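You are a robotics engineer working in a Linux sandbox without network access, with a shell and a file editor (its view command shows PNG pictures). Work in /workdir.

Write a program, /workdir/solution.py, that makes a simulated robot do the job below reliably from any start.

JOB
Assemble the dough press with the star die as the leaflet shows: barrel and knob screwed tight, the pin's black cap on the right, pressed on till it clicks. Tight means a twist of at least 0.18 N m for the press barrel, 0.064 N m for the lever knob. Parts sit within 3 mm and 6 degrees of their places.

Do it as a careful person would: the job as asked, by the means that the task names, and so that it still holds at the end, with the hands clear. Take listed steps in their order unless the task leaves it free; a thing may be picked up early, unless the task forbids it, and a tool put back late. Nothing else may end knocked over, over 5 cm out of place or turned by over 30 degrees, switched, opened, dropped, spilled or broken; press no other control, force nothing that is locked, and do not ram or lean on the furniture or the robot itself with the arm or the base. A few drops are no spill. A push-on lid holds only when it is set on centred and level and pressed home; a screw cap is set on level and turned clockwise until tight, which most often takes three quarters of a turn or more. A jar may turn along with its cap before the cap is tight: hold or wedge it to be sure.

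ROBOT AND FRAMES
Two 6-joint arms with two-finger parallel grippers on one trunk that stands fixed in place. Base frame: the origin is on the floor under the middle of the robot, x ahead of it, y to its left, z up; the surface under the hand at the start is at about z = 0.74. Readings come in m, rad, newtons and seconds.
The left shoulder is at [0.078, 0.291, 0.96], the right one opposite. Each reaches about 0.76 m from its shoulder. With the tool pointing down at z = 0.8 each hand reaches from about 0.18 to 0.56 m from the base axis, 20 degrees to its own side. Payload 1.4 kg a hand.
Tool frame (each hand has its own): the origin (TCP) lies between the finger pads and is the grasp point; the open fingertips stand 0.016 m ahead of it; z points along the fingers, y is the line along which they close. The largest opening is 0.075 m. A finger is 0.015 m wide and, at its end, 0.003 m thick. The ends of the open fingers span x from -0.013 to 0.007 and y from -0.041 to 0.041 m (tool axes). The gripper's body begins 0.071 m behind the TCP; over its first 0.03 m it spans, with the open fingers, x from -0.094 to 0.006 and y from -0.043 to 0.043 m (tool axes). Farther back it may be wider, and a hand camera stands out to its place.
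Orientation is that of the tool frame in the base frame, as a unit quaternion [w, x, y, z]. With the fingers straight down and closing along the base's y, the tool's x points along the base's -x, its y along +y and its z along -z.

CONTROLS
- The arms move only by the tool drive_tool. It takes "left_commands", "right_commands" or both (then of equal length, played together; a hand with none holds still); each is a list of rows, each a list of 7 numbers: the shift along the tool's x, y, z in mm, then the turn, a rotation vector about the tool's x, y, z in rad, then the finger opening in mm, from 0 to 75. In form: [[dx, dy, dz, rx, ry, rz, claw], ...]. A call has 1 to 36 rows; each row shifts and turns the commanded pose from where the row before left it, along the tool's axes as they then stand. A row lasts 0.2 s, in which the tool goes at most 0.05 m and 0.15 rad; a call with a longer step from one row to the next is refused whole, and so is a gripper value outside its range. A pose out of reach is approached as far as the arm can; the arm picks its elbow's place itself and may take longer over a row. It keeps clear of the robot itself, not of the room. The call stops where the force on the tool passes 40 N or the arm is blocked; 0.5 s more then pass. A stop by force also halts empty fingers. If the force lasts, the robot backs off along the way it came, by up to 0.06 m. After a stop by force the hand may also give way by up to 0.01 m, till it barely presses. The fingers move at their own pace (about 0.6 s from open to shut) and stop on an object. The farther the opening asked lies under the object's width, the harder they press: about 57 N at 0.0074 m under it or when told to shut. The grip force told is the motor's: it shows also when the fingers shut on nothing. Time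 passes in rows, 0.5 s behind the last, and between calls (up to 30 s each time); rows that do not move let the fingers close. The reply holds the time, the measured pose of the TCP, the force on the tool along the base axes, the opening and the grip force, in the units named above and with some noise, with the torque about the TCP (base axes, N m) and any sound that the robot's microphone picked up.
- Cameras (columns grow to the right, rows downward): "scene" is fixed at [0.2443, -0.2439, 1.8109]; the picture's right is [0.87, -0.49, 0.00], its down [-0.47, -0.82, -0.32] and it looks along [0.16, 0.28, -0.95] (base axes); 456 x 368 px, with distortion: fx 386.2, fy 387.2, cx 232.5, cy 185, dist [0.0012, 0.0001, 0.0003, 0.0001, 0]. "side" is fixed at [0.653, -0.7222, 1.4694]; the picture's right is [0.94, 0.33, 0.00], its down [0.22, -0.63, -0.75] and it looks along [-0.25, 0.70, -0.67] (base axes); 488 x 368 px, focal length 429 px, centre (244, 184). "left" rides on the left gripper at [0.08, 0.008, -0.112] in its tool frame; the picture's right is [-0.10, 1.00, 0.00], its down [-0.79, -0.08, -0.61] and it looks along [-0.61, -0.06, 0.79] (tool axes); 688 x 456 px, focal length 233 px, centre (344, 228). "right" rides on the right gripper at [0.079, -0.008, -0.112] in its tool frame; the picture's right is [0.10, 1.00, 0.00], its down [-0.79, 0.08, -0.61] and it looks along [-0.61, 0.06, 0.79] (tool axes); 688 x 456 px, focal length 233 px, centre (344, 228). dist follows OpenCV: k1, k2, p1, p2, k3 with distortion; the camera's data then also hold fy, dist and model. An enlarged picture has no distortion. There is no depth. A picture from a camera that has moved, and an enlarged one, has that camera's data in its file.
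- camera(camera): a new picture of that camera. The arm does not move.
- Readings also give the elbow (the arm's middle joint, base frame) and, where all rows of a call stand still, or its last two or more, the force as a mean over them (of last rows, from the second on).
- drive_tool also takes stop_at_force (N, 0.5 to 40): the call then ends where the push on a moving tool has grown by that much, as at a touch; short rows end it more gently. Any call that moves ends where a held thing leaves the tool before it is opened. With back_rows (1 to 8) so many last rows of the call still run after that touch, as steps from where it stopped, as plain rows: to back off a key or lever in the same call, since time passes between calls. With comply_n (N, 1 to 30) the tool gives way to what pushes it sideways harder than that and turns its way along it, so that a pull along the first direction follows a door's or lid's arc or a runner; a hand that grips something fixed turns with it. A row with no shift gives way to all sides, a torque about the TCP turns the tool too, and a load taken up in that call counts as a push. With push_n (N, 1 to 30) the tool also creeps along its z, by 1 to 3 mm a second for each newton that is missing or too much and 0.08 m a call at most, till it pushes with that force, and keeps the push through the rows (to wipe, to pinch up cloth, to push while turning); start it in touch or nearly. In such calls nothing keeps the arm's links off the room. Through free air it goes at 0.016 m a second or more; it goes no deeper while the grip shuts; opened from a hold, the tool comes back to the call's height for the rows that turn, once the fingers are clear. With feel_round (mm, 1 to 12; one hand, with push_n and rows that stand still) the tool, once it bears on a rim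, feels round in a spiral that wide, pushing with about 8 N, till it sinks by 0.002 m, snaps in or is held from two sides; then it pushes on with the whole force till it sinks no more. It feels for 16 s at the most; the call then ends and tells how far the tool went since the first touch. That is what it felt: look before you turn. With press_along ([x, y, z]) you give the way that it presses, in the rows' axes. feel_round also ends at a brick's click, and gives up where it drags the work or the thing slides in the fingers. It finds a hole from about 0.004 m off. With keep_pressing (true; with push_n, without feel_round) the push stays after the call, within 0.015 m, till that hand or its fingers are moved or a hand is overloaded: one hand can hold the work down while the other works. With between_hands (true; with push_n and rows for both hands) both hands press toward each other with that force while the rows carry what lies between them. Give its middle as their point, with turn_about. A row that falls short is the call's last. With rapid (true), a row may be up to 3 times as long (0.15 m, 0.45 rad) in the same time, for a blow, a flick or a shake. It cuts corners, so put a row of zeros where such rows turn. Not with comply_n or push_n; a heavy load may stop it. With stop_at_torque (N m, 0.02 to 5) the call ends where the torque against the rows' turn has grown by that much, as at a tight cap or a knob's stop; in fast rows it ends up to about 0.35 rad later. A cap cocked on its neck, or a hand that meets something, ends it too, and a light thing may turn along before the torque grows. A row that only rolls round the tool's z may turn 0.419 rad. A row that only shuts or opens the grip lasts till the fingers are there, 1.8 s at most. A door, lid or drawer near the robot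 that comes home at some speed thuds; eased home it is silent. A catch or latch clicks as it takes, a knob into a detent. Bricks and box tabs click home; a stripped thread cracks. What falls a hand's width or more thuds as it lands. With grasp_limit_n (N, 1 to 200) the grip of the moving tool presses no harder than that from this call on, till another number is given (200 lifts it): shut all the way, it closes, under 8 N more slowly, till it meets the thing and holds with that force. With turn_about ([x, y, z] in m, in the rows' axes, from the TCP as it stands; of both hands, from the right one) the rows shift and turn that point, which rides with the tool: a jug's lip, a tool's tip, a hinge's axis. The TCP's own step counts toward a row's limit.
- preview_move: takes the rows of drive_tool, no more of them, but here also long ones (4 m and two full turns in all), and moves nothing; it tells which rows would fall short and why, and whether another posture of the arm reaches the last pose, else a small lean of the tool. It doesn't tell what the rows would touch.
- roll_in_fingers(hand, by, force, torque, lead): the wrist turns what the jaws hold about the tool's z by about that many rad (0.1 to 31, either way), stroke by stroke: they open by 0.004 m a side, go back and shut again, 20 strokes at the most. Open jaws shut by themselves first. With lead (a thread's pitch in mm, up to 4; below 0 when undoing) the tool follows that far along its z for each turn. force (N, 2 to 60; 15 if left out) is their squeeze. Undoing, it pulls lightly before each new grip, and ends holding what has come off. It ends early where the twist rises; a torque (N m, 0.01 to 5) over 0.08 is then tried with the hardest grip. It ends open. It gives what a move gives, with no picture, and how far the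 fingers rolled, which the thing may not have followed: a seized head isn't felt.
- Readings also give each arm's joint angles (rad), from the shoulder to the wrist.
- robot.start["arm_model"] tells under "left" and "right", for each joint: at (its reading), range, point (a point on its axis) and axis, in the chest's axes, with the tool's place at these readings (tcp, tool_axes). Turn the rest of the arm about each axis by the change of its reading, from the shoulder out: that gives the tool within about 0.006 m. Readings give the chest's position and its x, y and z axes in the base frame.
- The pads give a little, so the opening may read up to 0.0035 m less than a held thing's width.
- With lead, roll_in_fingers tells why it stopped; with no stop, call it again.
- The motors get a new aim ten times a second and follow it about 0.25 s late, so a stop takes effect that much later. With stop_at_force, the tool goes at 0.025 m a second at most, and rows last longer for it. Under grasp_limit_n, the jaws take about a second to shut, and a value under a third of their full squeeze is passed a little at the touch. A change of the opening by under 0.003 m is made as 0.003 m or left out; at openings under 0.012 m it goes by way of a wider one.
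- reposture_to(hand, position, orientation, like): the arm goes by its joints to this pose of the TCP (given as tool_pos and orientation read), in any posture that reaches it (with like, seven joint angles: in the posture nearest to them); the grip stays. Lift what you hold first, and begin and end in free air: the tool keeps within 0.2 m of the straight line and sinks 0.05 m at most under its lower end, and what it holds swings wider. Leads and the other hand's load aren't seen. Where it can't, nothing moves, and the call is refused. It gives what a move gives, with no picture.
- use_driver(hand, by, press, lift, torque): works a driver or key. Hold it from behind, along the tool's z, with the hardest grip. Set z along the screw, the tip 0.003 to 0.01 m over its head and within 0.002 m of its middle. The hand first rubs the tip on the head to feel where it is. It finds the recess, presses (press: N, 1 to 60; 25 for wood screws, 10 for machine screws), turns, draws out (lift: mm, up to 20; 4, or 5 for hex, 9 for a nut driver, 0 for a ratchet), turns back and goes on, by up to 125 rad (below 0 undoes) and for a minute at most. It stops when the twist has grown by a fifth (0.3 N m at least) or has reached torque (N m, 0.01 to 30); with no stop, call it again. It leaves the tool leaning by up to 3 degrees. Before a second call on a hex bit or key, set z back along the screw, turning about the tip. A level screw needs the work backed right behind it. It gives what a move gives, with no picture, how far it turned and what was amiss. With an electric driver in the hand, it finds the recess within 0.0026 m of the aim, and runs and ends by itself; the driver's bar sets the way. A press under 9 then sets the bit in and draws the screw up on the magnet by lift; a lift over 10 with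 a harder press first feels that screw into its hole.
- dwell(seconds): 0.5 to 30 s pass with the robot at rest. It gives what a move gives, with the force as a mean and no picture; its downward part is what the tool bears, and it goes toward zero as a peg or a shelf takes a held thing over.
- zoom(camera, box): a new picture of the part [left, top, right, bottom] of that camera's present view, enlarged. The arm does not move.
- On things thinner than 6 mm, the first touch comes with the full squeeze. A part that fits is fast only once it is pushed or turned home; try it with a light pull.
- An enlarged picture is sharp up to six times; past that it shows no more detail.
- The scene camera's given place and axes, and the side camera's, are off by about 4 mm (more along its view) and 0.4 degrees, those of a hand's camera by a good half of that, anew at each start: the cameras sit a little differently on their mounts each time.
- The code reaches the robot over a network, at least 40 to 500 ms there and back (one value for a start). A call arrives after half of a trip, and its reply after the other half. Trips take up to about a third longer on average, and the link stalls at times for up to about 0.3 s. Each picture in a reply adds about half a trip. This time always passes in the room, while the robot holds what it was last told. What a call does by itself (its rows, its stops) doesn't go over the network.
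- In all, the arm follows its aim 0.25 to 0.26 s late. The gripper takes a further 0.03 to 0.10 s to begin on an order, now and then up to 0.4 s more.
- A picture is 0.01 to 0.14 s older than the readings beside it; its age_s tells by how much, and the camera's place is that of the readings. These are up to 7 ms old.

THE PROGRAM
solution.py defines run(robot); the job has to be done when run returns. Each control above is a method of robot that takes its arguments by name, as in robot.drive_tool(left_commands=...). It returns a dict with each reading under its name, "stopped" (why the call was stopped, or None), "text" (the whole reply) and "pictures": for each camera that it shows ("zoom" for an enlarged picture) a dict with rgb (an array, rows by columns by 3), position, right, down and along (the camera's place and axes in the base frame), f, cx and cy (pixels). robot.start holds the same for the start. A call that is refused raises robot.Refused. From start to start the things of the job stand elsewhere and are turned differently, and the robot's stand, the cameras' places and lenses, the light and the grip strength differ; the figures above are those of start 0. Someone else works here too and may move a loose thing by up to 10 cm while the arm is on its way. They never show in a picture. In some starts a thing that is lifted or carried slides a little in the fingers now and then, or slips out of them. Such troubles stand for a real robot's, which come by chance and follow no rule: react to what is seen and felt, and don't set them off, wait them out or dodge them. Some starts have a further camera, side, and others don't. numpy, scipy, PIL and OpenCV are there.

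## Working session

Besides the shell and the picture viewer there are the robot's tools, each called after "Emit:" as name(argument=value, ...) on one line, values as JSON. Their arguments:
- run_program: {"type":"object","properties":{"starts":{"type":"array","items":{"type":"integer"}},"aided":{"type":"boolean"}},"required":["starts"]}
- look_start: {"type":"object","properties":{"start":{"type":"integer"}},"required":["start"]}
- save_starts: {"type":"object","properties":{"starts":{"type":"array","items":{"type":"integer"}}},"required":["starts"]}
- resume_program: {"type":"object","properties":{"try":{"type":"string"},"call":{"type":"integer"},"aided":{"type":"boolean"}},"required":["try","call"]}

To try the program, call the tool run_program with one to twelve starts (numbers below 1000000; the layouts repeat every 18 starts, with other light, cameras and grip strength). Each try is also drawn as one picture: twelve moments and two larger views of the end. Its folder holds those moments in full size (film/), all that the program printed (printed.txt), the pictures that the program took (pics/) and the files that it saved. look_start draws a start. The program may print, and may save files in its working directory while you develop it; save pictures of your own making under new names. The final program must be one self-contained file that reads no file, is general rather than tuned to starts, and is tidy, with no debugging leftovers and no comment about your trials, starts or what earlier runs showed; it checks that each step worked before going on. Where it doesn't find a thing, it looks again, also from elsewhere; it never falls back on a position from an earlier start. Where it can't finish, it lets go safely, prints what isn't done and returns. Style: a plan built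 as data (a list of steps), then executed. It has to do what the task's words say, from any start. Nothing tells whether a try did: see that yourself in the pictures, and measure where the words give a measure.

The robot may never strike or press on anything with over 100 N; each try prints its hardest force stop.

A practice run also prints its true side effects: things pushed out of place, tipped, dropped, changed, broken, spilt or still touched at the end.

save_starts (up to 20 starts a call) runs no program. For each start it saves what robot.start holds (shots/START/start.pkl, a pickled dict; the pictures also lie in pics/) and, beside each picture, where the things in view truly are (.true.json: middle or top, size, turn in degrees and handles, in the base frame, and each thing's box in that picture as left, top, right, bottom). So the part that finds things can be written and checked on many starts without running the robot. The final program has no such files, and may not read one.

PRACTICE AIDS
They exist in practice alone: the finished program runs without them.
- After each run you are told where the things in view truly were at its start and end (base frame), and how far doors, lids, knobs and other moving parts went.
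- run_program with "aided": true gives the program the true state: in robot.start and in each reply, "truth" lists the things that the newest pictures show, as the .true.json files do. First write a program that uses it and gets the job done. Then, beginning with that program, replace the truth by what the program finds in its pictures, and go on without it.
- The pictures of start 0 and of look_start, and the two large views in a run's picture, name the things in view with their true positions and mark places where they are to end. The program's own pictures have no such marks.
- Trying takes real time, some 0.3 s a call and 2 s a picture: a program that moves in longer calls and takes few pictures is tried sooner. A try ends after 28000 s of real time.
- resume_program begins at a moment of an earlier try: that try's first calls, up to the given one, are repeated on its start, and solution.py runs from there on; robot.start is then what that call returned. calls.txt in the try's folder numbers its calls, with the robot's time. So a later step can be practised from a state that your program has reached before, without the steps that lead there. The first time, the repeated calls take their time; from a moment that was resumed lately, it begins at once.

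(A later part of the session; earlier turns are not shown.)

```bash
cd /workdir; cat src/a_head.py src/b_kin.py src/c_shapes.py src/d_parts.py
```

```text
"""Assembles the dough press. Lengths are in millimetres, angles in radians, poses are 4x4 matrices."""
import itertools

import cv2
import numpy as np
from scipy.ndimage import maximum_filter1d, median_filter, minimum_filter1d
from scipy.spatial import ConvexHull
from scipy.spatial.distance import cdist
from scipy.spatial.transform import Rotation

TABLE_Z = 740.0
EX, EY, EZ = np.eye(3)
DEG = np.pi / 180


class Trouble(Exception):
    """A step did not work."""


class NoWay(Trouble):
    """A planning function has found no way; it can be asked again when things stand otherwise."""

    def __init__(self, purpose, plan):
        super().__init__(f"no way to {purpose}")
        self.plan = plan


def planned(purpose, plan):
    result = plan()
    if result is None:
        raise NoWay(purpose, plan)
    return result


# ---------------------------------------------------------------- poses

def unit(v):
    v = np.asarray(v, float)
    return v / np.maximum(np.linalg.norm(v, axis=-1, keepdims=True), 1e-12)


def pose(rotation=None, place=(0, 0, 0)):
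    out = np.eye(4)
    if rotation is not None:
        out[:3, :3] = rotation
    out[:3, 3] = place
    return out


def shift(x=0.0, y=0.0, z=0.0):
    return pose(None, (x, y, z))


def turn(axis, angle=1.0):
    return pose(cv2.Rodrigues(np.asarray(axis, float) * angle)[0])


def turns(axis, angles):
    """A stack of turns about one unit axis."""
    angles, cross = np.asarray(angles, float)[..., None, None], np.zeros((4, 4))
    cross[:3, :3] = np.cross(np.eye(3), axis)
    return np.eye(4) + np.sin(angles) * cross + (1 - np.cos(angles)) * cross @ cross


def invert(a):
    return pose(a[:3, :3].T, -a[:3, :3].T @ a[:3, 3])


def carry(a, points):
    points = np.asarray(points, float)
    return points @ np.swapaxes(a[..., :3, :3], -1, -2) + (a[:, None, :3, 3] if a.ndim > 2 else a[:3, 3])


def rotvec(a):
    return Rotation.from_matrix(a[:3, :3]).as_rotvec()


def step_pose(v):
    """Pose of a shift v[:3] and a rotation vector v[3:]."""
    return pose(turn(v[3:6])[:3, :3], v[:3])


def step_between(a, b):
    d = invert(a) @ b
    return np.r_[d[:3, 3], rotvec(d)]


def blend(a, b, share):
    return a @ step_pose(step_between(a, b) * share)


def yaw_of(a):
    return np.arctan2(a[1, 0], a[0, 0])


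def wrap(angle):
    return (angle + np.pi) % (2 * np.pi) - np.pi


def angle_between(u, v):
    return np.arccos(np.clip(unit(u) @ unit(v), -1, 1))


def swing(u, v):
    """The least rotation that takes direction u to direction v."""
    return turn(unit(np.cross(u, v)), angle_between(u, v))


def on_table(x, y, yaw=0.0):
    return shift(x, y, TABLE_Z) @ turn(EZ, yaw)


def down(yaw=0.0, pitch=0.0, lean=0.0):
    """Tool pointing down with its body toward yaw; pitch swings the fingers that way, lean to the left of it."""
    return turn(EZ, yaw) @ turn(EX, lean) @ turn(EY, np.pi - pitch)


# ---------------------------------------------------------------- arm kinematics

SIDES = {"left": 1, "right": -1}
JOINT_LOW = np.array([-2.55, -1.536, -1.536, -1.536, -1.536, -2.059])
JOINT_HIGH = np.array([2.55, 2.059, 1.483, 1.536, 1.536, 2.059])
JOINT_AXES = np.array([EZ, EY, EY, EY, EZ, EX])
LINKS = np.array([[60, 0, 960], [20, 0, 0], [0, 0, 264], [245, 0, 60], [74, 0, 0], [0, 0, 0]], float)
WRIST_TO_TOOL = pose([[0, 0, 1], [0, 1, 0], [-1, 0, 0]], (166.3, 0, -44.0))


def joint_frames(hand, joints):
    """The frames behind each of the six joints, then the tool; joints may be a stack."""
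    frames, frame = [], shift(y=300 * SIDES[hand])
    for link, axis, angle in zip(LINKS, JOINT_AXES, np.transpose(joints)):
        frame = frame @ shift(*link) @ turns(axis, angle)
        frames.append(frame)
    return frames + [frame @ WRIST_TO_TOOL]


def tool_at(hand, joints):
    return joint_frames(hand, joints)[-1]


def joints_for(hand, tool):
    """Joint angles of the elbow-up posture for a tool pose or a stack of them; nan beyond the arm's length."""
    wrist = tool @ invert(WRIST_TO_TOOL)
    x, y, z = (wrist[..., :3, 3] - [60, 300 * SIDES[hand], 960]).T
    base = np.arctan2(y, x)
    r = turns(EZ, -base) @ wrist
    pitch, roll = np.arctan2(-r[..., 2, 0], r[..., 0, 0]), np.arctan2(-r[..., 1, 2], r[..., 1, 1])
    yaw = np.arcsin(np.clip(r[..., 1, 0], -1, 1))
    out, up = np.hypot(x, y) - 20 - 74 * np.cos(pitch), z + 74 * np.sin(pitch)
    upper, fore, span = 264.0, np.hypot(245, 60), np.hypot(out, up)
    with np.errstate(invalid="ignore"):
        shoulder = np.arctan2(out, up) - np.arccos((upper ** 2 + span ** 2 - fore ** 2) / (2 * upper * span))
        elbow = np.arccos((span ** 2 - upper ** 2 - fore ** 2) / (2 * upper * fore)) - np.arctan2(245, 60)
    return np.stack([base, shoulder, elbow, wrap(pitch - shoulder - elbow), yaw, roll], -1)


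def joint_room(joints):
    """How far the nearest joint is from its end; a nearly straight elbow or folded wrist counts as near its end."""
    rooms = np.minimum(joints - JOINT_LOW, JOINT_HIGH - joints).min(-1)
    rooms = np.minimum(rooms, np.minimum(0.5 * (joints[..., 2] + 1.1), 1.35 - np.abs(joints[..., 4])))
    return np.nan_to_num(rooms, nan=-1.0)


def jacobian(hand, joints, point):
    """Speed of a point that rides with the tool (m) and the tool's turning, for each joint's speed."""
    axes = [(frame[:3, :3] @ axis, frame[:3, 3]) for frame, axis in zip(joint_frames(hand, joints), JOINT_AXES)]
    return np.array([np.r_[np.cross(axis, point - origin) / 1000, axis] for axis, origin in axes]).T


# ---------------------------------------------------------------- shapes

ROOMY = 25.0


def along_line(a, b, step):
    n = max(int(np.linalg.norm(b - a) / step), 1)
    return a + ((np.arange(n) + 0.5) / n)[:, None] * (b - a), np.tile(unit(b - a), (n, 1))


def along_circle(radius, step):
    n = max(int(2 * np.pi * radius / step), 12)
    a = (np.arange(n) + 0.5) * 2 * np.pi / n
    return radius * np.c_[np.cos(a), np.sin(a), 0 * a], np.c_[-np.sin(a), np.cos(a), 0 * a]


def points_as_balls(points, radius=0.0):
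    return np.c_[points, np.full(len(points), radius)]


class Convex:
    """The hull of some corners; it hides and blocks things but has no edges to look for."""
    smooth = False

    def __init__(self, paint, corners):
        self.paint, self.corners = paint, np.array(corners, float)
        planes = ConvexHull(self.corners).equations
        self.planes = planes[np.unique(planes.round(4) + 0.0, axis=0, return_index=True)[1]]

    def hit(self, eye, rays):
        rate, height = rays @ self.planes[:, :3].T, self.planes[:, :3] @ eye + self.planes[:, 3]
        t = -height / np.where(np.abs(rate) < 1e-9, 1e-9, rate)
        enter, leave = np.where(rate < -1e-9, t, 0).max(1), np.where(rate < -1e-9, np.inf, t).min(1)
        return np.where(enter < leave, enter, np.inf)

    def distance(self, points):
        return (points @ self.planes[:, :3].T + self.planes[:, 3]).max(1)

    def balls(self):
        return points_as_balls(self.corners)

    def edges(self, eye, step):
        return []


class Block(Convex):
    """A box with slightly rounded edges."""

    def __init__(self, paint, x, y, z, rounding=0.5, plain=False):
        self.paint, self.rounding, self.plain = paint, rounding, plain
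        self.low, self.high = np.array([x, y, z], float).T
        self.corners = np.array(list(itertools.product(x, y, z)), float)
        self.planes = np.r_[np.c_[np.eye(3), -self.high], np.c_[-np.eye(3), self.low]]

    def distance(self, points):
        d = np.maximum(self.low - points, points - self.high)
        return np.linalg.norm(np.maximum(d, 0), axis=1) + np.minimum(d.max(1), 0)

    def balls(self):
        sides = [(a, b) for a, b in itertools.combinations(self.corners, 2) if (a != b).sum() == 1]
        return points_as_balls(np.concatenate([self.corners] + [along_line(a, b, 14)[0] for a, b in sides]))

    def edges(self, eye, step):
        out, core = [], (self.low + self.rounding, self.high - self.rounding)
        for k, i, j in itertools.product(range(3), (0, 1), (0, 1)) if not self.plain else ():
            u, v = (k + 1) % 3, (k + 2) % 3
            a, outward = core[0].copy(), np.zeros(3)
            a[u], a[v], outward[u], outward[v] = core[i][u], core[j][v], 2 * i - 1, 2 * j - 1
            b = a.copy()
            b[k] = core[1][k]
            facing = (eye - a)[[u, v]] * outward[[u, v]] > 0
            if not facing.any():
                continue
            if not facing.all():
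                across = np.cross(np.eye(3)[k], eye - a)
                outward = across * np.sign(across @ outward)
            points, tangents = along_line(a, b, step)
            out.append((points + self.rounding * unit(outward), tangents))
        return out


class Turned:
    """A body of revolution about its frame's z. The profile lists (radius, z); rims names those that show.

    A smooth one shows its rims only against the background.
    """

    def __init__(self, paint, profile, frame=None, rims=None, smooth=False):
        self.paint, self.profile, self.smooth = paint, np.array(profile, float), smooth
        self.frame = np.eye(4) if frame is None else frame
        self.back = invert(self.frame)
        self.rims = self.profile if rims is None else self.profile[list(rims)]
        self.spans = list(zip(self.profile, np.roll(self.profile, -1, 0)))
        self.radius, self.z = self.profile[:, 0].max(), (self.profile[:, 1].min(), self.profile[:, 1].max())
        r = self.radius
        self.corners = carry(self.frame, list(itertools.product((-r, r), (-r, r), self.z)))

    def hit(self, eye, rays):
        o, d = carry(self.back, eye), rays @ self.back[:3, :3].T
        dd, od, oo = (d[:, :2] ** 2).sum(1), d[:, :2] @ o[:2], o[:2] @ o[:2]
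        nearest = np.full(len(d), np.inf)
        with np.errstate(all="ignore"):
            for (r0, z0), (r1, z1) in self.spans:
                if z0 == z1:
                    t = (z0 - o[2]) / d[:, 2]
                    square = oo + 2 * od * t + dd * t * t
                    found = [(t, (square - r0 * r0) * (square - r1 * r1) <= 0)]
                else:
                    slope = (r1 - r0) / (z1 - z0)
                    r, dr = r0 + slope * (o[2] - z0), slope * d[:, 2]
                    a, b, c = dd - dr * dr, od - r * dr, oo - r * r
                    root = np.sqrt(b * b - a * c)
                    found = [(t, (o[2] + t * d[:, 2] - z0) * (o[2] + t * d[:, 2] - z1) <= 0)
                             for t in ((-b - root) / a, (-b + root) / a)]
                for t, within in found:
                    nearest = np.where(within & (t > 0) & (t < nearest), t, nearest)
        return nearest

    def distance(self, points):
        p = carry(self.back, points)
        d = np.c_[np.hypot(p[:, 0], p[:, 1]) - self.radius, np.maximum(self.z[0] - p[:, 2], p[:, 2] - self.z[1])]
        return np.linalg.norm(np.maximum(d, 0), axis=1) + np.minimum(d.max(1), 0)

    def balls(self):
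        heights = np.linspace(*self.z, 2 + int((self.z[1] - self.z[0]) / 20))
        return points_as_balls(carry(self.frame, np.concatenate([along_circle(self.radius, 12)[0] + z * EZ for z in heights])))

    def edges(self, eye, step):
        o, out = carry(self.back, eye), []
        for r, z in self.rims:
            if r > 0:
                points, tangents = along_circle(r, step)
                out.append((points + z * EZ, tangents))
        for (r0, z0), (r1, z1) in self.spans:
            if z1 - z0 < 2 or r0 == 0:
                continue
            cos = (r0 + (r1 - r0) / (z1 - z0) * (o[2] - z0)) / max(np.hypot(o[0], o[1]), 1e-6)
            for sign in (-1, 1) if abs(cos) < 1 else ():
                a = np.arctan2(o[1], o[0]) + sign * np.arccos(cos)
                radial = np.array([np.cos(a), np.sin(a), 0])
                out.append(along_line(r0 * radial + z0 * EZ, r1 * radial + z1 * EZ, step))
        return [(carry(self.frame, p), t @ self.frame[:3, :3].T) for p, t in out]


class Body:
    """Shapes at a pose."""

    def __init__(self, shapes, at):
        self.shapes, self.at = shapes, at

    def corners(self):
        return carry(self.at, np.concatenate([shape.corners for shape in self.shapes]))

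    def balls(self):
        return carry_balls(self.at, np.concatenate([shape.balls() for shape in self.shapes]))

    def gaps(self, balls):
        """The free space between each ball and the body, as far as it is small."""
        points, out = carry(invert(self.at), balls[:, :3]), np.full(len(balls), ROOMY)
        for shape in self.shapes:
            reach = balls[:, 3:] + ROOMY
            near = np.flatnonzero(((points > shape.corners.min(0) - reach) & (points < shape.corners.max(0) + reach)).all(1))
            if len(near):
                out[near] = np.minimum(out[near], shape.distance(points[near]) - balls[near, 3])
        return out


def carry_balls(at, balls):
    centres = carry(at, balls[:, :3])
    return np.concatenate([centres, np.broadcast_to(balls[:, 3:], centres.shape[:-1] + (1,))], -1)


# ---------------------------------------------------------------- the parts and the hand

# The stand's frame lies under the middle of its base, with y toward the post and x to the leaflet's right.
BASE_TOP, NECK_TOP, SLOT_FLOOR, POST_TOP = 19.6, 83.9, 168.5, 194.0
BASE_HALF = np.array([55, 107.5])
NECK_Y, POST_Y, POST_HALF, SLOT_HALF, SLOT_END = -7.8, (61.6, 97.2), 20.3, 8.45, 89.8
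PIVOT, PIN_SHAFT = np.array([0, 77.8, 179.5]), 54.2
STUD = np.array([0, -69.8, 22.0])

# Each loose part has its frame under the middle of its foot, with z along its axis.
SHAPES = {
    "stand": [Block("wood", (-55, 55), (-107.5, 107.5), (2.7, BASE_TOP), 2.0),
              Block("wood", (-20.1, 20.1), POST_Y, (BASE_TOP, SLOT_FLOOR), 1.2),
              Block("wood", (-POST_HALF, -SLOT_HALF), POST_Y, (SLOT_FLOOR, POST_TOP), 0.8),
              Block("wood", (SLOT_HALF, POST_HALF), POST_Y, (SLOT_FLOOR, POST_TOP), 0.8),
              Block("wood", (-SLOT_HALF, SLOT_HALF), (SLOT_END, POST_Y[1]), (SLOT_FLOOR, POST_TOP)),
              Block("white", (-30.9, 30.9), (-38.6, POST_Y[0]), (60, 71.9)),
              Turned("white", [(14.8, 71.9), (21.9, 71.9), (21.9, 83), (16.5, NECK_TOP), (14.8, 82.4)], shift(y=NECK_Y), (2, 4)),
              Block("white", (28.5, 35.5), (-39.5, 26.5), (BASE_TOP, 25.6), plain=True),
              Block("white", (-35.5, -28.5), (-39.5, 26.5), (BASE_TOP, 25.6), plain=True),
              Block("white", (-28.5, 28.5), (20.3, 26.5), (BASE_TOP, 25.6), plain=True)],
    "dish": [Turned("rust", [(0, 0), (26.8, 0), (27, 21.4), (24.9, 21.4), (24.9, 2.5), (0, 2.5)], rims=(1, 2, 3))],
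    "die": [Turned("yellow", [(0, 0), (14.4, 0), (14.4, 6), (21.5, 6), (21.5, 14), (20.5, 15), (0, 15)], rims=(3, 4, 5))],
    "barrel": [Turned("blue", [(22.8, 0), (27, 0), (27, 22), (24.6, 25), (24.6, 69.7), (18, 69.7), (18, 20), (22.8, 20)],
                      rims=(0, 1, 4, 5))],
    "piston": [Turned("white", [(0, 0), (16, 0), (17.4, 1.5), (17.4, 42), (12.1, 42), (12.1, 72), (9, 75), (0, 75)],
                      rims=(1, 2, 3, 5, 6))],
    "lever": [Block("green", (-7.95, 7.95), (-84, 84), (0, STUD[2]), 0.9),
              Turned("steel", [(0, 0), (3.9, 0), (3.9, 10.7), (0, 10.7)], shift(*STUD), (2,))],
    "pin": [Turned("steel", [(0, -0.3), (2.45, -0.3), (4, 1.2), (4, PIN_SHAFT), (0, PIN_SHAFT)], rims=(1, 2)),
            Turned("orange", [(0, PIN_SHAFT), (9.85, PIN_SHAFT), (10.85, PIN_SHAFT + 1), (10.85, 68.1), (8.9, 70), (0, 70)],
                   rims=(1, 2, 3, 4))],
    "cap": [Turned("black", [(0, 0), (9.8, 0), (10.8, 1), (10.8, 16.1), (9, 18.1), (0, 18.1)], rims=(1, 2, 3, 4))],
    "knob": [Turned("red", [(0, 0), (8.8, 0), (14.7, 5.4), (17.1, 12.3), (17.1, 21.3), (14.9, 28.2), (9.2, 33.3), (0, 33.3)],
                    smooth=True)],
    "block": [Block("wood", (-22, 22), (-22, 22), (0, 44.7), 1.0)],
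}
SHAPES["noodle die"] = [Turned("purple", SHAPES["die"][0].profile, rims=(3, 4, 5))]


def lying(height, middle, tilt=90):
    return shift(z=height) @ turn(EY, tilt * DEG) @ shift(z=-middle)


def upside_down(height):
    return shift(z=height) @ turn(EX, np.pi)


# The ways in which each thing can rest on a level surface, with its middle over the origin; the usual ones first.
UPRIGHT, IN_BLOCK = np.eye(4), shift(z=5)
RESTS = {
    "stand": [UPRIGHT],
    "pin": [IN_BLOCK, lying(8.3, 35, 82.6)],
    "block": [UPRIGHT],
    "dish": [UPRIGHT],
    "die": [UPRIGHT],
    "barrel": [UPRIGHT, lying(25.5, 35, 93)],
    "piston": [UPRIGHT, lying(17.4, 37)],
    "lever": [UPRIGHT],
    "cap": [UPRIGHT],
    "knob": [UPRIGHT],
    "noodle die": [UPRIGHT],
}


def is_round(name, at):
    """Whether a thing at this pose looks the same from all sides."""
    return isinstance(SHAPES[name][0], Turned) and abs(at[2, 2]) > 0.99


def showing(name, at):
    """A loose thing without the piece of it that is sunk in its block."""
    return Body(SHAPES[name][1:] if name == "pin" and at[2, 2] > 0.9 else SHAPES[name], at)


# Where each part ends, in the stand's frame.
SEATS = {
    "dish": shift(0, -7, BASE_TOP),
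    "die": shift(0, NECK_Y, NECK_TOP - 6),
    "barrel": shift(0, NECK_Y, 74.2),
    "piston": shift(0, NECK_Y, NECK_TOP + 9),
    "lever": shift(0, SLOT_END - 84, SLOT_FLOOR),
    "pin": shift(*PIVOT) @ turn(EY, -90 * DEG) @ shift(z=POST_HALF - PIN_SHAFT),
    "cap": shift(*PIVOT) @ turn(EY, 90 * DEG) @ shift(z=POST_HALF),
    "knob": shift(0, SLOT_END - 84, SLOT_FLOOR) @ shift(*STUD),
}

# How far each part may be off its seat once it is in: shifts (mm) and turns (degrees) in its own frame.
PLAY = {"dish": ((2, 4, 0.3), (0.5, 0.5, 0)), "die": ((0.7, 0.7, 2), (2, 2, 0)), "barrel": ((0.7, 0.7, 2), (1.5, 1.5, 0)),
        "piston": ((0.7, 0.7, 4), (1, 1, 0)), "lever": ((0.5, 2.5, 0.4), (0.7, 0.5, 2)), "pin": ((0.5, 0.5, 3), (1, 1, 0)),
        "cap": ((0.5, 0.5, 3), (1, 1, 0)), "knob": ((0.6, 0.6, 2), (1, 1, 0))}

# Sections of a finger: z, its x from and to, and its thickness at these two edges.
FINGER = np.array([(16, -6.5, 5.5, 3, 3), (-19, -40, 6, 6, 14), (-43, -86, 6, 10, 26), (-66, -92, 6, 14, 33)], float)
HAND_BALLS = np.array([(x, y, -80, 18) for x in (-82, -57, -32, -7) for y in (-34, -11, 11, 34)]
                      + [(-75, y, -95, 22) for y in (-14, 14)] + [(-44, 0, z, 38) for z in (-110, -140, -170)]
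                      + [(x, 0, -122, 14) for x in (5, 25, 45, 65)] + [(88, 0, -123, 27)], float)


def finger_section(z):
    low, high, thin, thick = [np.interp(-z, -FINGER[:, 0], column) for column in FINGER[:, 1:].T]
    return np.array([(low, 0, z), (high, 0, z), (high, thick, z), (low, thin, z)])


def finger_skin():
    points = []
    for z in (16, 10, 4, -3, -11, -21, -33, -45, -56, -66):
        corners = finger_section(z)
        for a, b in zip(corners, np.roll(corners, -1, 0)):
            points += list(np.linspace(a, b, 1 + int(np.linalg.norm(b - a) / (11 - z / 8)), endpoint=False))
    return np.array(points)


FINGER_SKIN = finger_skin()


def hand_balls(gap):
    """Balls that cover the hand, in the tool frame, with its fingers this far apart."""
    skin = np.c_[FINGER_SKIN + [0, gap / 2, 0], np.clip(-FINGER_SKIN[:, 2] / 20, 0, 3)]
    return np.r_[skin, skin * [1, -1, 1, 1], HAND_BALLS]


def hand_shapes(gap):
    """The hand as far as it hides things from its own camera."""
    pieces = [np.r_[finger_section(a), finger_section(b)] + [0, gap / 2, 0] for a, b in zip(FINGER[:, 0], FINGER[1:, 0])]
    return ([Convex("hand", piece * [1, sign, 1]) for sign in (-1, 1) for piece in pieces]
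            + [Block("hand", (-96, 8), (-48, 48), (-101, -64), plain=True)])


def link_balls(frames):
    """Balls that cover the links, for a stack of joint frames."""
    local = [(1, [(0, 0, z, 48) for z in (130, 200, 264)]), (2, [(x, 0, 55, 50) for x in (50, 115, 180, 245)]),
             (3, [(40, 0, 40, 48), (74, 0, 65, 48), (74, 0, 0, 45)])]
    return np.concatenate([carry_balls(frames[i], np.array(balls, float)) for i, balls in local], -2)


# The robot's own plate and pole, and the wall with its door on the left.
ROOM = Body([Block("hand", (-60, 145), (-410, 410), (840, 897)), Block("hand", (-35, 35), (-35, 35), (897, 1500)),
             Block("white", (-400, 1000), (468, 600), (0, 1800)), Block("white", (-400, 200), (395, 600), (995, 1050))],
            np.eye(4))
```

```bash
cd /workdir; cat src/e_vision.py src/f_arms.py
```

```text
# ---------------------------------------------------------------- pictures

# Each paint as log(red / green), log(blue / green) and log brightness, all relative to the table top.
PAINTS = {"table": (0.0, 0.0, 0.0), "wood": (0.36, -0.5, -0.25), "white": (0.15, -0.11, 0.15),
          "rust": (0.78, -0.68, -0.8), "orange": (0.78, -0.9, -0.35), "yellow": (0.3, -1.4, -0.3),
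          "green": (-0.55, -0.52, -0.8), "red": (1.22, -0.1, -0.75), "blue": (-0.55, 0.5, -0.65),
          "purple": (0.47, 0.55, -0.4), "black": (0.1, -0.05, -1.45), "steel": (0.15, -0.1, -0.3),
          "hand": (0.1, -0.05, -1.1)}
PAINT_INDEX = {name: i for i, name in enumerate(PAINTS)}
PAINT_VALUES = np.array(list(PAINTS.values()))
GREY = np.array([0.13, -0.09])


def colour_features(rgb):
    log = np.log(rgb + 8.0)
    return np.stack([log[..., 0] - log[..., 1], log[..., 2] - log[..., 1], log.mean(-1)], -1)


def likeness(features, paint, palest=0.35):
    """From 0 to 1: how well colours (relative to the table) agree with paints, which gloss pales and shade darkens."""
    tint, wanted = features[..., :2] - GREY, paint[..., :2] - GREY
    square = (wanted ** 2).sum(-1)
    share = np.clip((tint * wanted).sum(-1) / np.maximum(square, 1e-6), palest, 1.5)
    off = ((tint - share[..., None] * wanted) ** 2).sum(-1) / (0.09 + 0.15 * share * np.sqrt(square)) ** 2
    light = features[..., 2] - np.clip(features[..., 2], paint[..., 2] - 1.0, np.maximum(paint[..., 2] + 0.45, -0.45))
    return np.exp(-0.5 * (off + (light / 0.3) ** 2))


class View:
    """A picture with its pinhole camera; at is the camera's pose (x right, y down, z along)."""

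    def __init__(self, picture, table=None):
        self.rgb = picture["rgb"].astype(np.float32)
        axes = np.array([picture["right"], picture["down"], picture["along"]]).T
        self.at = pose(Rotation.from_matrix(axes).as_matrix(), 1000 * np.array(picture["position"]))
        self.f = np.array([picture["f"], picture.get("fy", picture["f"])])
        self.centre = np.array([picture["cx"], picture["cy"]]) - 0.5
        self.size = np.array(self.rgb.shape[1::-1])
        self.table = self.table_colour() if table is None else table

    def table_colour(self):
        pixels = self.pixels(list(itertools.product(range(240, 500, 8), range(-400, 400, 8), [TABLE_Z])))
        features = colour_features(self.sample(pixels[None, self.inside(pixels)])[0])
        features = features[features[:, 2] > np.percentile(features[:, 2], 80) - 0.5]
        blueness = features[:, 1] - features[:, 0]
        return np.median(features[blueness > np.percentile(blueness, 30)], 0)

    @property
    def eye(self):
        return self.at[:3, 3]

    def pixels(self, points):
        p = carry(invert(self.at), points)
        return self.centre + self.f * p[..., :2] / np.maximum(p[..., 2:], 1.0)

    def rays(self, pixels):
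        p = (np.asarray(pixels, float) - self.centre) / self.f
        return unit(np.concatenate([p, np.ones_like(p[..., :1])], -1)) @ self.at[:3, :3].T

    def at_height(self, pixels, z):
        rays = self.rays(pixels)
        return self.eye + rays * ((z - self.eye[2]) / np.minimum(rays[..., 2:], -1e-3))

    def inside(self, pixels, border=3):
        return ((pixels > border) & (pixels < self.size - 1 - border)).all(-1)

    def sample(self, pixels):
        return cv2.remap(self.rgb, pixels.astype(np.float32), None, cv2.INTER_LINEAR, borderMode=cv2.BORDER_REPLICATE)

    def features(self, rgb):
        return colour_features(rgb) - self.table

    def cast(self, bodies, pixels):
        """For each pixel the distance to the nearest of the bodies' shapes, that shape's number and its paint."""
        rays = self.rays(pixels)
        depth, number, paint = np.full(len(rays), np.inf), np.full(len(rays), -1), np.zeros(len(rays), int)
        numbers = itertools.count()
        for body in bodies:
            eye, local = carry(invert(body.at), self.eye), rays @ body.at[:3, :3]
            for shape, index in zip(body.shapes, numbers):
                middle = shape.corners.mean(0)
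                room = ((middle - eye) ** 2).sum() - ((shape.corners - middle) ** 2).sum(1).max()
                near = np.flatnonzero(local @ (middle - eye) > (np.sqrt(room) if room > 0 else -np.inf))
                if len(near):
                    t = shape.hit(eye, local[near])
                    first = near[t < depth[near]]
                    depth[first], number[first], paint[first] = t[t < depth[near]], index, PAINT_INDEX[shape.paint]
        return depth, number, paint

    def cover(self, body, others):
        """How well the picture has a body's colours where it should show, and the share of it that should."""
        pixels = self.pixels(body.corners())
        low, high = np.clip(pixels.min(0), -self.size, 2 * self.size), np.clip(pixels.max(0), -self.size, 2 * self.size)
        grid = np.stack(np.meshgrid(*np.linspace(low, high, 44).T), -1).reshape(-1, 2)
        whole = (self.cast([body], grid)[1] >= 0).sum()
        _, number, paint = self.cast([body] + others, grid)
        shown = (number >= 0) & (number < len(body.shapes)) & self.inside(grid)
        if shown.sum() < 5:
            return 0.0, 0.0
        paint = paint[shown]
        likes = likeness(self.features(self.sample(grid[None, shown])[0]), PAINT_VALUES[paint])
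        return float(np.average(likes, weights=(np.bincount(paint)[paint] + 3.0) ** -0.8)), shown.sum() / whole


def colourless_contrast(paints, inner, outer):
    """Before a wall or the leaflet, white parts stand out by their brightness alone, and steel by its dark rim."""
    lighter = (outer - inner)[..., 2] / 0.12
    contrast = np.abs(lighter) * (paints == PAINT_INDEX["white"])[:, None] + lighter * (paints == PAINT_INDEX["steel"])[:, None]
    return contrast * np.clip((outer[..., 0] - outer[..., 1] - 0.08) / 0.1, 0, 1)


class Outline:
    """The edges of a body that a view should show, and how strongly the picture has them at offsets beside."""

    def __init__(self, view, body, others, reach, spacing=4.0):
        eye = carry(invert(body.at), view.eye)
        step = max(spacing * np.linalg.norm(body.corners().mean(0) - view.eye) / view.f[0], 0.6)
        points, tangents, owners = map(np.concatenate, zip(*[(p, t, np.full(len(p), i)) for i, shape in enumerate(body.shapes)
                                                             for p, t in shape.edges(eye, step)]))
        world = carry(body.at, points)
        pixels = view.pixels(world)
        normals = unit(view.pixels(carry(body.at, points + 0.1 * tangents)) - pixels)[:, ::-1] * [1, -1]
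        keep = view.inside(pixels) & ((world - view.eye) @ view.at[:3, 2] > 20)
        points, tangents, world, pixels, normals, owners = (each[keep] for each in (points, tangents, world, pixels, normals, owners))
        depth, number, paint = (found.reshape(3, -1) for found in
                                view.cast([body] + others, np.concatenate([pixels + k * normals for k in (-2.5, 0, 2.5)])))
        ahead, own = np.linalg.norm(world - view.eye, axis=1) - depth, number == owners
        convex, smooth, steel = np.array([(isinstance(shape, Convex), shape.smooth, shape.paint == "steel")
                                          for shape in body.shapes])[owners].T
        keep = ((ahead[1] < 1.0) | (own[1] & convex)) & ((ahead < 6) | own).all(0) & own.any(0) & ~(smooth & own.all(0))
        self.view, self.reach = view, reach
        self.points, self.pixels, self.normals = points[keep], pixels[keep], normals[keep]
        self.paints = paint[[0, 2]][:, keep]
        # The gleam along a steel shaft mimics its sides, whereas the rims of its end can be trusted.
        steel, end = steel[keep], (steel & (np.abs(tangents[:, 2]) < 0.5))[keep]
        self.by_brightness = (self.paints[0] == self.paints[1]) | end
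        self.worth = np.where(end, 1.5, np.where(self.by_brightness | steel, 0.3, 1.0))
        self.scores, self.offsets = self.search() if keep.any() else np.zeros((2, 0, 2 * reach + 1))

    def search(self):
        steps = np.arange(-self.reach - 3, self.reach + 4)
        line = self.pixels[:, None] + steps[:, None] * self.normals[:, None]
        tangents = self.normals[:, None, ::-1] * [1, -1]
        rgb = np.mean([self.view.sample(line + k * tangents) for k in (-2, -1, 0, 1, 2)], 0)
        slope = np.linalg.norm(rgb[:, 2:] - rgb[:, :-2], axis=2)
        before, peak, after = slope[:, 1:-3], slope[:, 2:-2], slope[:, 3:-1]
        offsets = steps[3:-3] + np.clip(0.5 * (after - before) / np.maximum(2 * peak - before - after, 1e-3), -0.5, 0.5)
        features = self.view.features(0.5 * (rgb[:, 1:] + rgb[:, :-1]))
        a, b = features[:, :-5], features[:, 5:]
        paint_a, paint_b = PAINT_VALUES[self.paints][:, :, None]
        fits = [np.where((index == 0)[:, None], np.maximum(likeness(f, p), 0.7 * (1 - likeness(f, other))), likeness(f, p, 0.2))
                for index, f, p, other in ((self.paints[0], a, paint_a, paint_b), (self.paints[1], b, paint_b, paint_a))]
        wanted = paint_b - paint_a
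        wanted[..., 2] *= np.where(np.linalg.norm(wanted[..., :2], axis=-1) < 0.45, 0.2, 0.0)
        change = ((b - a) * [1, 1, 0.3] * unit(wanted)).sum(2) / (0.05 + 0.15 * np.linalg.norm(wanted, axis=-1))
        for own, beyond, inner, outer in ((*self.paints, a, b), (*self.paints[::-1], b, a)):
            change = np.maximum(change, colourless_contrast(own, inner, outer) * (beyond == 0)[:, None])
        contrast = np.where(self.by_brightness[:, None], np.abs(b - a)[..., 2] / 0.08, change)
        scores = (0.25 + 0.75 * np.sqrt(fits[0] * fits[1])) * np.clip(contrast, 0, 1) * peak / (peak + 5)
        scores *= peak / np.maximum(cv2.dilate(peak, np.ones((1, 7))), 1e-3)
        return scores * (peak >= before) * (peak > after) * self.view.inside(line[:, 3:-3], 1), offsets

    def moved(self, at):
        """How far the edges lie from where they were sought if the body is at this pose."""
        return ((self.view.pixels(carry(at, self.points)) - self.pixels) * self.normals).sum(1)

    def rates(self, at, modes):
        base = self.moved(at)
        return np.stack([(self.moved(at @ step_pose(0.01 * mode)) - base) * 100 for mode in modes], 1)

    def nearest(self, moved, width):
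        gaps = self.offsets - moved[:, None]
        merit = self.scores * np.exp(-0.5 * (gaps / width) ** 2)
        best = np.arange(len(gaps)), merit.argmax(1)
        return gaps[best], merit[best]


def freedom(shifts, turns, frame=None):
    """Ways a body may be off, one row for each: shifts (mm) and turns (degrees) about a frame given in the body's."""
    frame = np.eye(4) if frame is None else frame
    sizes = np.r_[np.broadcast_to(shifts, 3), np.broadcast_to(turns, 3) * DEG]
    return np.array([1000 * step_between(np.eye(4), frame @ step_pose(0.001 * row) @ invert(frame))
                     for row in np.diag(sizes) if row.any()])


def on_its_support(body, shifts, turns):
    """The freedom of a body that stays on the level surface under it."""
    return freedom((shifts, shifts, 0), (0, 0, turns), invert(body.at) @ shift(*body.corners().mean(0)))


def around(bodies, margin):
    corners = np.concatenate([body.corners() for body in bodies])
    return np.concatenate([corners + step for step in margin * np.r_[np.eye(3), -np.eye(3)]])


class Fit:
    """The pose at which a body's edges best meet those in some views."""

    def __init__(self, views, body, modes, others=(), search=True):
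        self.views, self.shapes, self.modes, self.others = views, body.shapes, modes, list(others)
        self.guess, self.amounts, self.support, self.count = body.at, np.zeros(len(modes)), 0.0, 0
        self.covariance = np.eye(len(modes))
        if search:
            self.search()
        for reach, widths in ((8, (4, 3, 2, 2)), (5, (2, 1.5, 1.2, 1, 1))):
            self.refine(reach, widths)
        self.cover, self.shown = views[0].cover(Body(self.shapes, self.at), self.others)
        self.merit = self.support * self.cover ** 0.5
        self.good = self.support > 0.42 and self.count > 15 and self.cover > (0.4 if self.support < 0.7 else 0.25)
        self.likely = self.good or self.count > 15 and (self.support > 0.65 or self.support > 0.3 and self.cover > 0.6)

    @property
    def at(self):
        return self.guess @ step_pose(self.amounts @ self.modes)

    @property
    def remaining(self):
        return self.modes.T @ self.covariance @ self.modes

    def outlines(self, reach, spacing=4.0):
        found = [Outline(view, Body(self.shapes, self.at), self.others, reach, spacing) for view in self.views]
        return [o for o in found if len(o.points) > 3]

    def search(self):
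        """Tries many poses within the body's freedom, in rounds that close in on the best."""
        rng = np.random.default_rng(0)
        for spread in (1.0, 0.4):
            outlines = self.outlines(36, 6.0)
            if not outlines:
                return
            rates = np.concatenate([o.rates(self.at, self.modes) for o in outlines])
            scores = np.concatenate([o.scores * o.worth[:, None] for o in outlines]).astype(np.float32)
            scores = np.pad(scores, ((0, 0), (12, 12)))
            tries, typical = np.zeros((1, len(self.modes))), np.sqrt((rates ** 2).sum(1).mean())
            for size in spread * np.array([1.0, 0.4, 0.15]):
                blur = float(np.clip(0.2 * size * typical, 1.2, 4.0))
                soft = cv2.GaussianBlur(scores, (0, 1), blur) * blur * 2.5
                tries = np.r_[tries, tries[rng.integers(len(tries), size=1500)] + size * rng.normal(size=(1500, len(self.modes)))]
                columns = np.clip(np.rint(tries @ rates.T).astype(int) + 48, 0, 96)
                merit = np.minimum(soft, 0.8)[np.arange(len(soft)), columns].mean(1)
                tries = tries[np.argsort(0.004 * ((tries + self.amounts) ** 2).sum(1) - merit)[:12]]
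            self.amounts = self.amounts + tries[0]

    def refine(self, reach, widths):
        outlines = self.outlines(reach)
        if not outlines:
            self.support = 0.0
            return
        rates = np.concatenate([o.rates(self.at, self.modes) for o in outlines])
        worth = np.concatenate([o.worth for o in outlines])
        for width in widths:
            gaps, merit = map(np.concatenate, zip(*[o.nearest(o.moved(self.at), width) for o in outlines]))
            weights = merit * worth / (1.5 * width) ** 2
            self.covariance = np.linalg.inv(rates.T @ (rates * weights[:, None]) + np.eye(len(self.modes)))
            self.amounts = self.amounts + self.covariance @ (rates.T @ (weights * gaps) - self.amounts)
        self.support, self.count = float(np.average(np.minimum(merit / 0.4, 1), weights=worth)), len(worth)


# ---------------------------------------------------------------- where the hands truly are

def root(covariance):
    """Rows whose sum, each taken a normally distributed number of times, has this covariance."""
    return np.linalg.cholesky(covariance).T


def spread(shifts, turns_in_degrees):
    return np.diag(np.r_[np.broadcast_to(shifts, 3), np.broadcast_to(turns_in_degrees, 3) * DEG] ** 2)


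class Calibration:
    """A Kalman filter for what the readings miss, fed by views of the stand.

    For each arm it holds the joints' offsets and gains, the foot's place and the camera's mount; then the stand's place.
    """
    ARM_SPREAD = np.r_[np.array([1, 1, 1, 2.5, 2, 2.5]) * DEG, [0.012] * 6, 7, 7, 3, 2.2, 2.2, 2.2, [0.25 * DEG] * 3]
    TYPICAL_JOINTS = np.array([0, 0.7, -0.2, 0.8, 0, 0])
    SLICES = {"left": slice(0, 21), "right": slice(21, 42)}

    def __init__(self):
        self.state, self.learned = np.zeros(45), False
        self.covariance = np.diag(np.r_[self.ARM_SPREAD, self.ARM_SPREAD, 0, 0, 0] ** 2)

    def frames(self, hand, joints, state=None):
        own = (self.state if state is None else state)[self.SLICES[hand]]
        true_joints = joints + own[:6] + own[6:12] * (joints - self.TYPICAL_JOINTS)
        return [shift(*own[12:15]) @ frame for frame in joint_frames(hand, true_joints)]

    def joints(self, hand, tool):
        """What the joints read when the tool truly is at this pose."""
        own = self.state[self.SLICES[hand]]
        return (joints_for(hand, shift(*-own[12:15]) @ tool) - own[:6] + own[6:12] * self.TYPICAL_JOINTS) / (1 + own[6:12])

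    def camera(self, arm, state=None):
        own = (self.state if state is None else state)[self.SLICES[arm.hand]]
        return self.frames(arm.hand, arm.joints, state)[-1] @ arm.mount @ step_pose(own[15:21])

    def set_stand(self, at, doubt):
        self.state[42:] = at[0, 3], at[1, 3], yaw_of(at)
        self.covariance[42:], self.covariance[:, 42:] = 0, 0
        self.doubt_stand(doubt)

    def doubt_stand(self, doubt):
        self.covariance[42:, 42:] += np.diag([doubt, doubt, doubt / 100]) ** 2

    def stand(self, state=None):
        return on_table(*(self.state if state is None else state)[42:])

    def rates(self, sight):
        """How a pose in a camera's frame, given as a function of the state, changes with the state."""
        base = sight(self.state)
        return np.array([step_between(base, sight(self.state + step)) for step in 1e-4 * np.eye(45)]).T * 1e4

    def doubt(self, sight):
        rates = self.rates(sight)
        return rates @ self.covariance @ rates.T + spread(0.7, 0.2)

    def learn(self, sight, seen, doubt, remaining):
        """Takes in a seen pose, whose covariance was doubt before the fit and is remaining after it."""
        rates, before = self.rates(sight), self.state
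        gain = self.covariance @ rates.T @ np.linalg.inv(doubt)
        for _ in range(3):
            self.state = before + gain @ (step_between(sight(self.state), seen) + rates @ (self.state - before))
        self.covariance, self.learned = self.covariance - gain @ (doubt - remaining) @ gain.T, True


# ---------------------------------------------------------------- the arms

OPEN = 75.0
STIFFNESS = np.array([80, 80, 80, 10, 10, 10])


class Lag:
    """How far each joint rests behind its aim: a bias, and the trail of its friction against its last motion."""

    def __init__(self):
        self.state = np.c_[np.zeros(6), [0.005, 0.012, 0.009, 0.008, 0.006, 0.006]]
        self.covariance = np.tile(np.diag([0.008, 0.003]) ** 2, (6, 1, 1))

    def at(self, signs):
        return self.state[:, 0] + signs * self.state[:, 1]

    def doubt_bias(self):
        self.covariance[:, 0, 0] += 0.015 ** 2

    def learn(self, signs, moved, lags):
        surprises = lags - self.at(signs)
        for j in np.flatnonzero((signs * moved > 0.002) | (signs * surprises > 0.004)):
            rates, doubt = np.array([1, signs[j]]), self.covariance[j] + np.eye(2) * 0.001 ** 2
            variance = rates @ doubt @ rates + 0.0035 ** 2
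            gain = doubt @ rates / variance
            self.state[j] += gain * np.clip(surprises[j], -2.5 * variance ** 0.5, 2.5 * variance ** 0.5)
            self.covariance[j] = doubt - np.outer(gain, rates @ doubt)


class Arm:
    """An arm's readings and the joint angles it was last told (aim).

    It may carry a part, by one of that part's holds; load is its body in the tool frame.
    To get free of the work, it spreads its fingers to opening and goes straight to exit.
    """

    def __init__(self, hand, start, calibration):
        self.hand, self.calibration, self.lag = hand, calibration, Lag()
        self.read(start)
        self.aim, self.claw, self.opening, self.exit = self.joints, OPEN, OPEN, None
        self.part, self.hold, self.load = None, None, None
        self.mount = invert(tool_at(hand, self.joints)) @ View(start["pictures"][hand]).at

    def read(self, reply):
        side = SIDES[self.hand]
        joints = (np.delete(reply[self.hand + "_joint angles"], 2) - np.pi / 2 * np.array([0, 0, 1, 0, 1, 0])) * [-side, 1, 1, 1, side, -side]
        place = tool_at(self.hand, joints)[:3, 3]
        rates = jacobian(self.hand, joints, place)[:3]
        self.joints = joints + np.linalg.pinv(rates) @ (reply[self.hand + "_tool_pos"] - place / 1000)
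        self.gap = 1000 * reply[self.hand + "_finger_gap"]
        self.force, self.torque = np.array(reply[self.hand + "_force"]), np.array(reply[self.hand + "_torque"])

    @property
    def tool(self):
        return self.calibration.frames(self.hand, self.joints)[-1]

    @property
    def engaged(self):
        return self.exit is not None

    @property
    def tip(self):
        """The point of the held part that goes in first, in the tool frame."""
        return carry(self.load.at, (0, 72 if self.part == "lever" else 0, 0))

    def joints_for(self, tool):
        return self.calibration.joints(self.hand, tool)

    def balls(self, joints, gap=None, load=None):
        """For a stack of postures, the balls that cover the arm, its hand and a load."""
        frames = self.calibration.frames(self.hand, np.atleast_2d(joints))
        carried = hand_balls(max(self.gap, self.claw) if gap is None else gap)
        carried = carried if load is None else np.r_[carried, load.balls()]
        return np.concatenate([carry_balls(frames[-1], carried), link_balls(frames)], 1)

    def gaps(self, balls):
        """The free space between each ball and this arm."""
        own = self.balls(self.joints, load=self.load)[0]
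        own = np.r_[own[own[:, 3] > 5], own[own[:, 3] <= 5][::5] + [0, 0, 0, 5]]
        out, reach = np.full(len(balls), ROOMY), balls[:, 3:] + 50 + ROOMY
        near = np.flatnonzero(((balls[:, :3] > own[:, :3].min(0) - reach) & (balls[:, :3] < own[:, :3].max(0) + reach)).all(1))
        if len(near):
            out[near] = np.minimum((cdist(balls[near, :3], own[:, :3]) - own[:, 3]).min(1) - balls[near, 3], ROOMY)
        return out

    def line(self, tool, pace=10.0, about=(0, 0, 0)):
        """Postures, one a row, that take a point of the tool straight to its place at that pose, pace mm a row."""
        a, b = self.tool @ shift(*about), tool @ shift(*about)
        step = step_between(a, b)
        count = int(max(np.linalg.norm(step[:3]), 250 * np.linalg.norm(step[3:])) / pace) + 1
        return self.joints_for(np.array([a @ step_pose(step * (i + 1) / count) for i in range(count)]) @ invert(shift(*about)))

    def lead(self, path, knock=0.0):
        """Aims that make the joints follow a path in spite of friction, and the way in which each turns last.

        Slight knocks keep slow joints from sticking.
        """
        path = np.r_[[self.joints], path]
        signs = np.sign(np.diff(path, axis=0)) * (np.ptp(path, axis=0) > 0.002)
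        signs = np.r_[signs[:1], signs]
        aims = path + self.lag.at(signs)
        if knock:
            aims = np.r_[aims + knock * signs * (-1) ** np.arange(len(aims))[::-1, None], aims[-1:]]
        return aims, signs[-1]

    def strain(self, joints, force, about=(0, 0, 0), torque=(0, 0, 0)):
        """How far the aim has to lie beyond a posture for a point of the tool to exert a force (base axes)."""
        rates = jacobian(self.hand, joints, carry(tool_at(self.hand, joints), about))
        return rates.T @ np.r_[force, torque] / STIFFNESS

    def paced(self, aims):
        """The aims, with more between them where a step is too long for a row."""
        aims = np.r_[[self.aim], aims]
        counts = (row_lengths(self.hand, aims) / 47).astype(int) + 1
        return np.concatenate([np.linspace(a, b, count + 1)[1:] for a, b, count in zip(aims, aims[1:], counts)])

    def rows(self, aims):
        tools = tool_at(self.hand, np.r_[[self.aim], aims])
        return [[*map(float, step_between(a, b)), float(self.claw)] for a, b in zip(tools, tools[1:])]


def row_lengths(hand, postures):
    """The tool's steps between postures in mm, with turns counted as the robot limits them."""
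    tools = tool_at(hand, postures)
    steps = np.array([step_between(a, b) for a, b in zip(tools, tools[1:])])
    return np.maximum(np.linalg.norm(steps[:, :3], axis=1), 333 * np.linalg.norm(steps[:, 3:], axis=1))


def eased(hand, postures, pace):
    """Postures, one a row, that lead through the given ones with a soft start and stop, at most pace mm a row."""
    fine = np.concatenate([postures[:1]] + [np.linspace(a, b, 13)[1:] for a, b in zip(postures, postures[1:])])
    way = np.r_[0, np.cumsum(row_lengths(hand, fine) + 1e-6)]
    speeds = np.ones(int(way[-1] / pace) + 2)
    speeds[[0, -1]] = 0.5
    marks = np.cumsum(speeds) / speeds.sum() * way[-1]
    return np.stack([np.interp(marks, way, column) for column in fine.T], 1)
```

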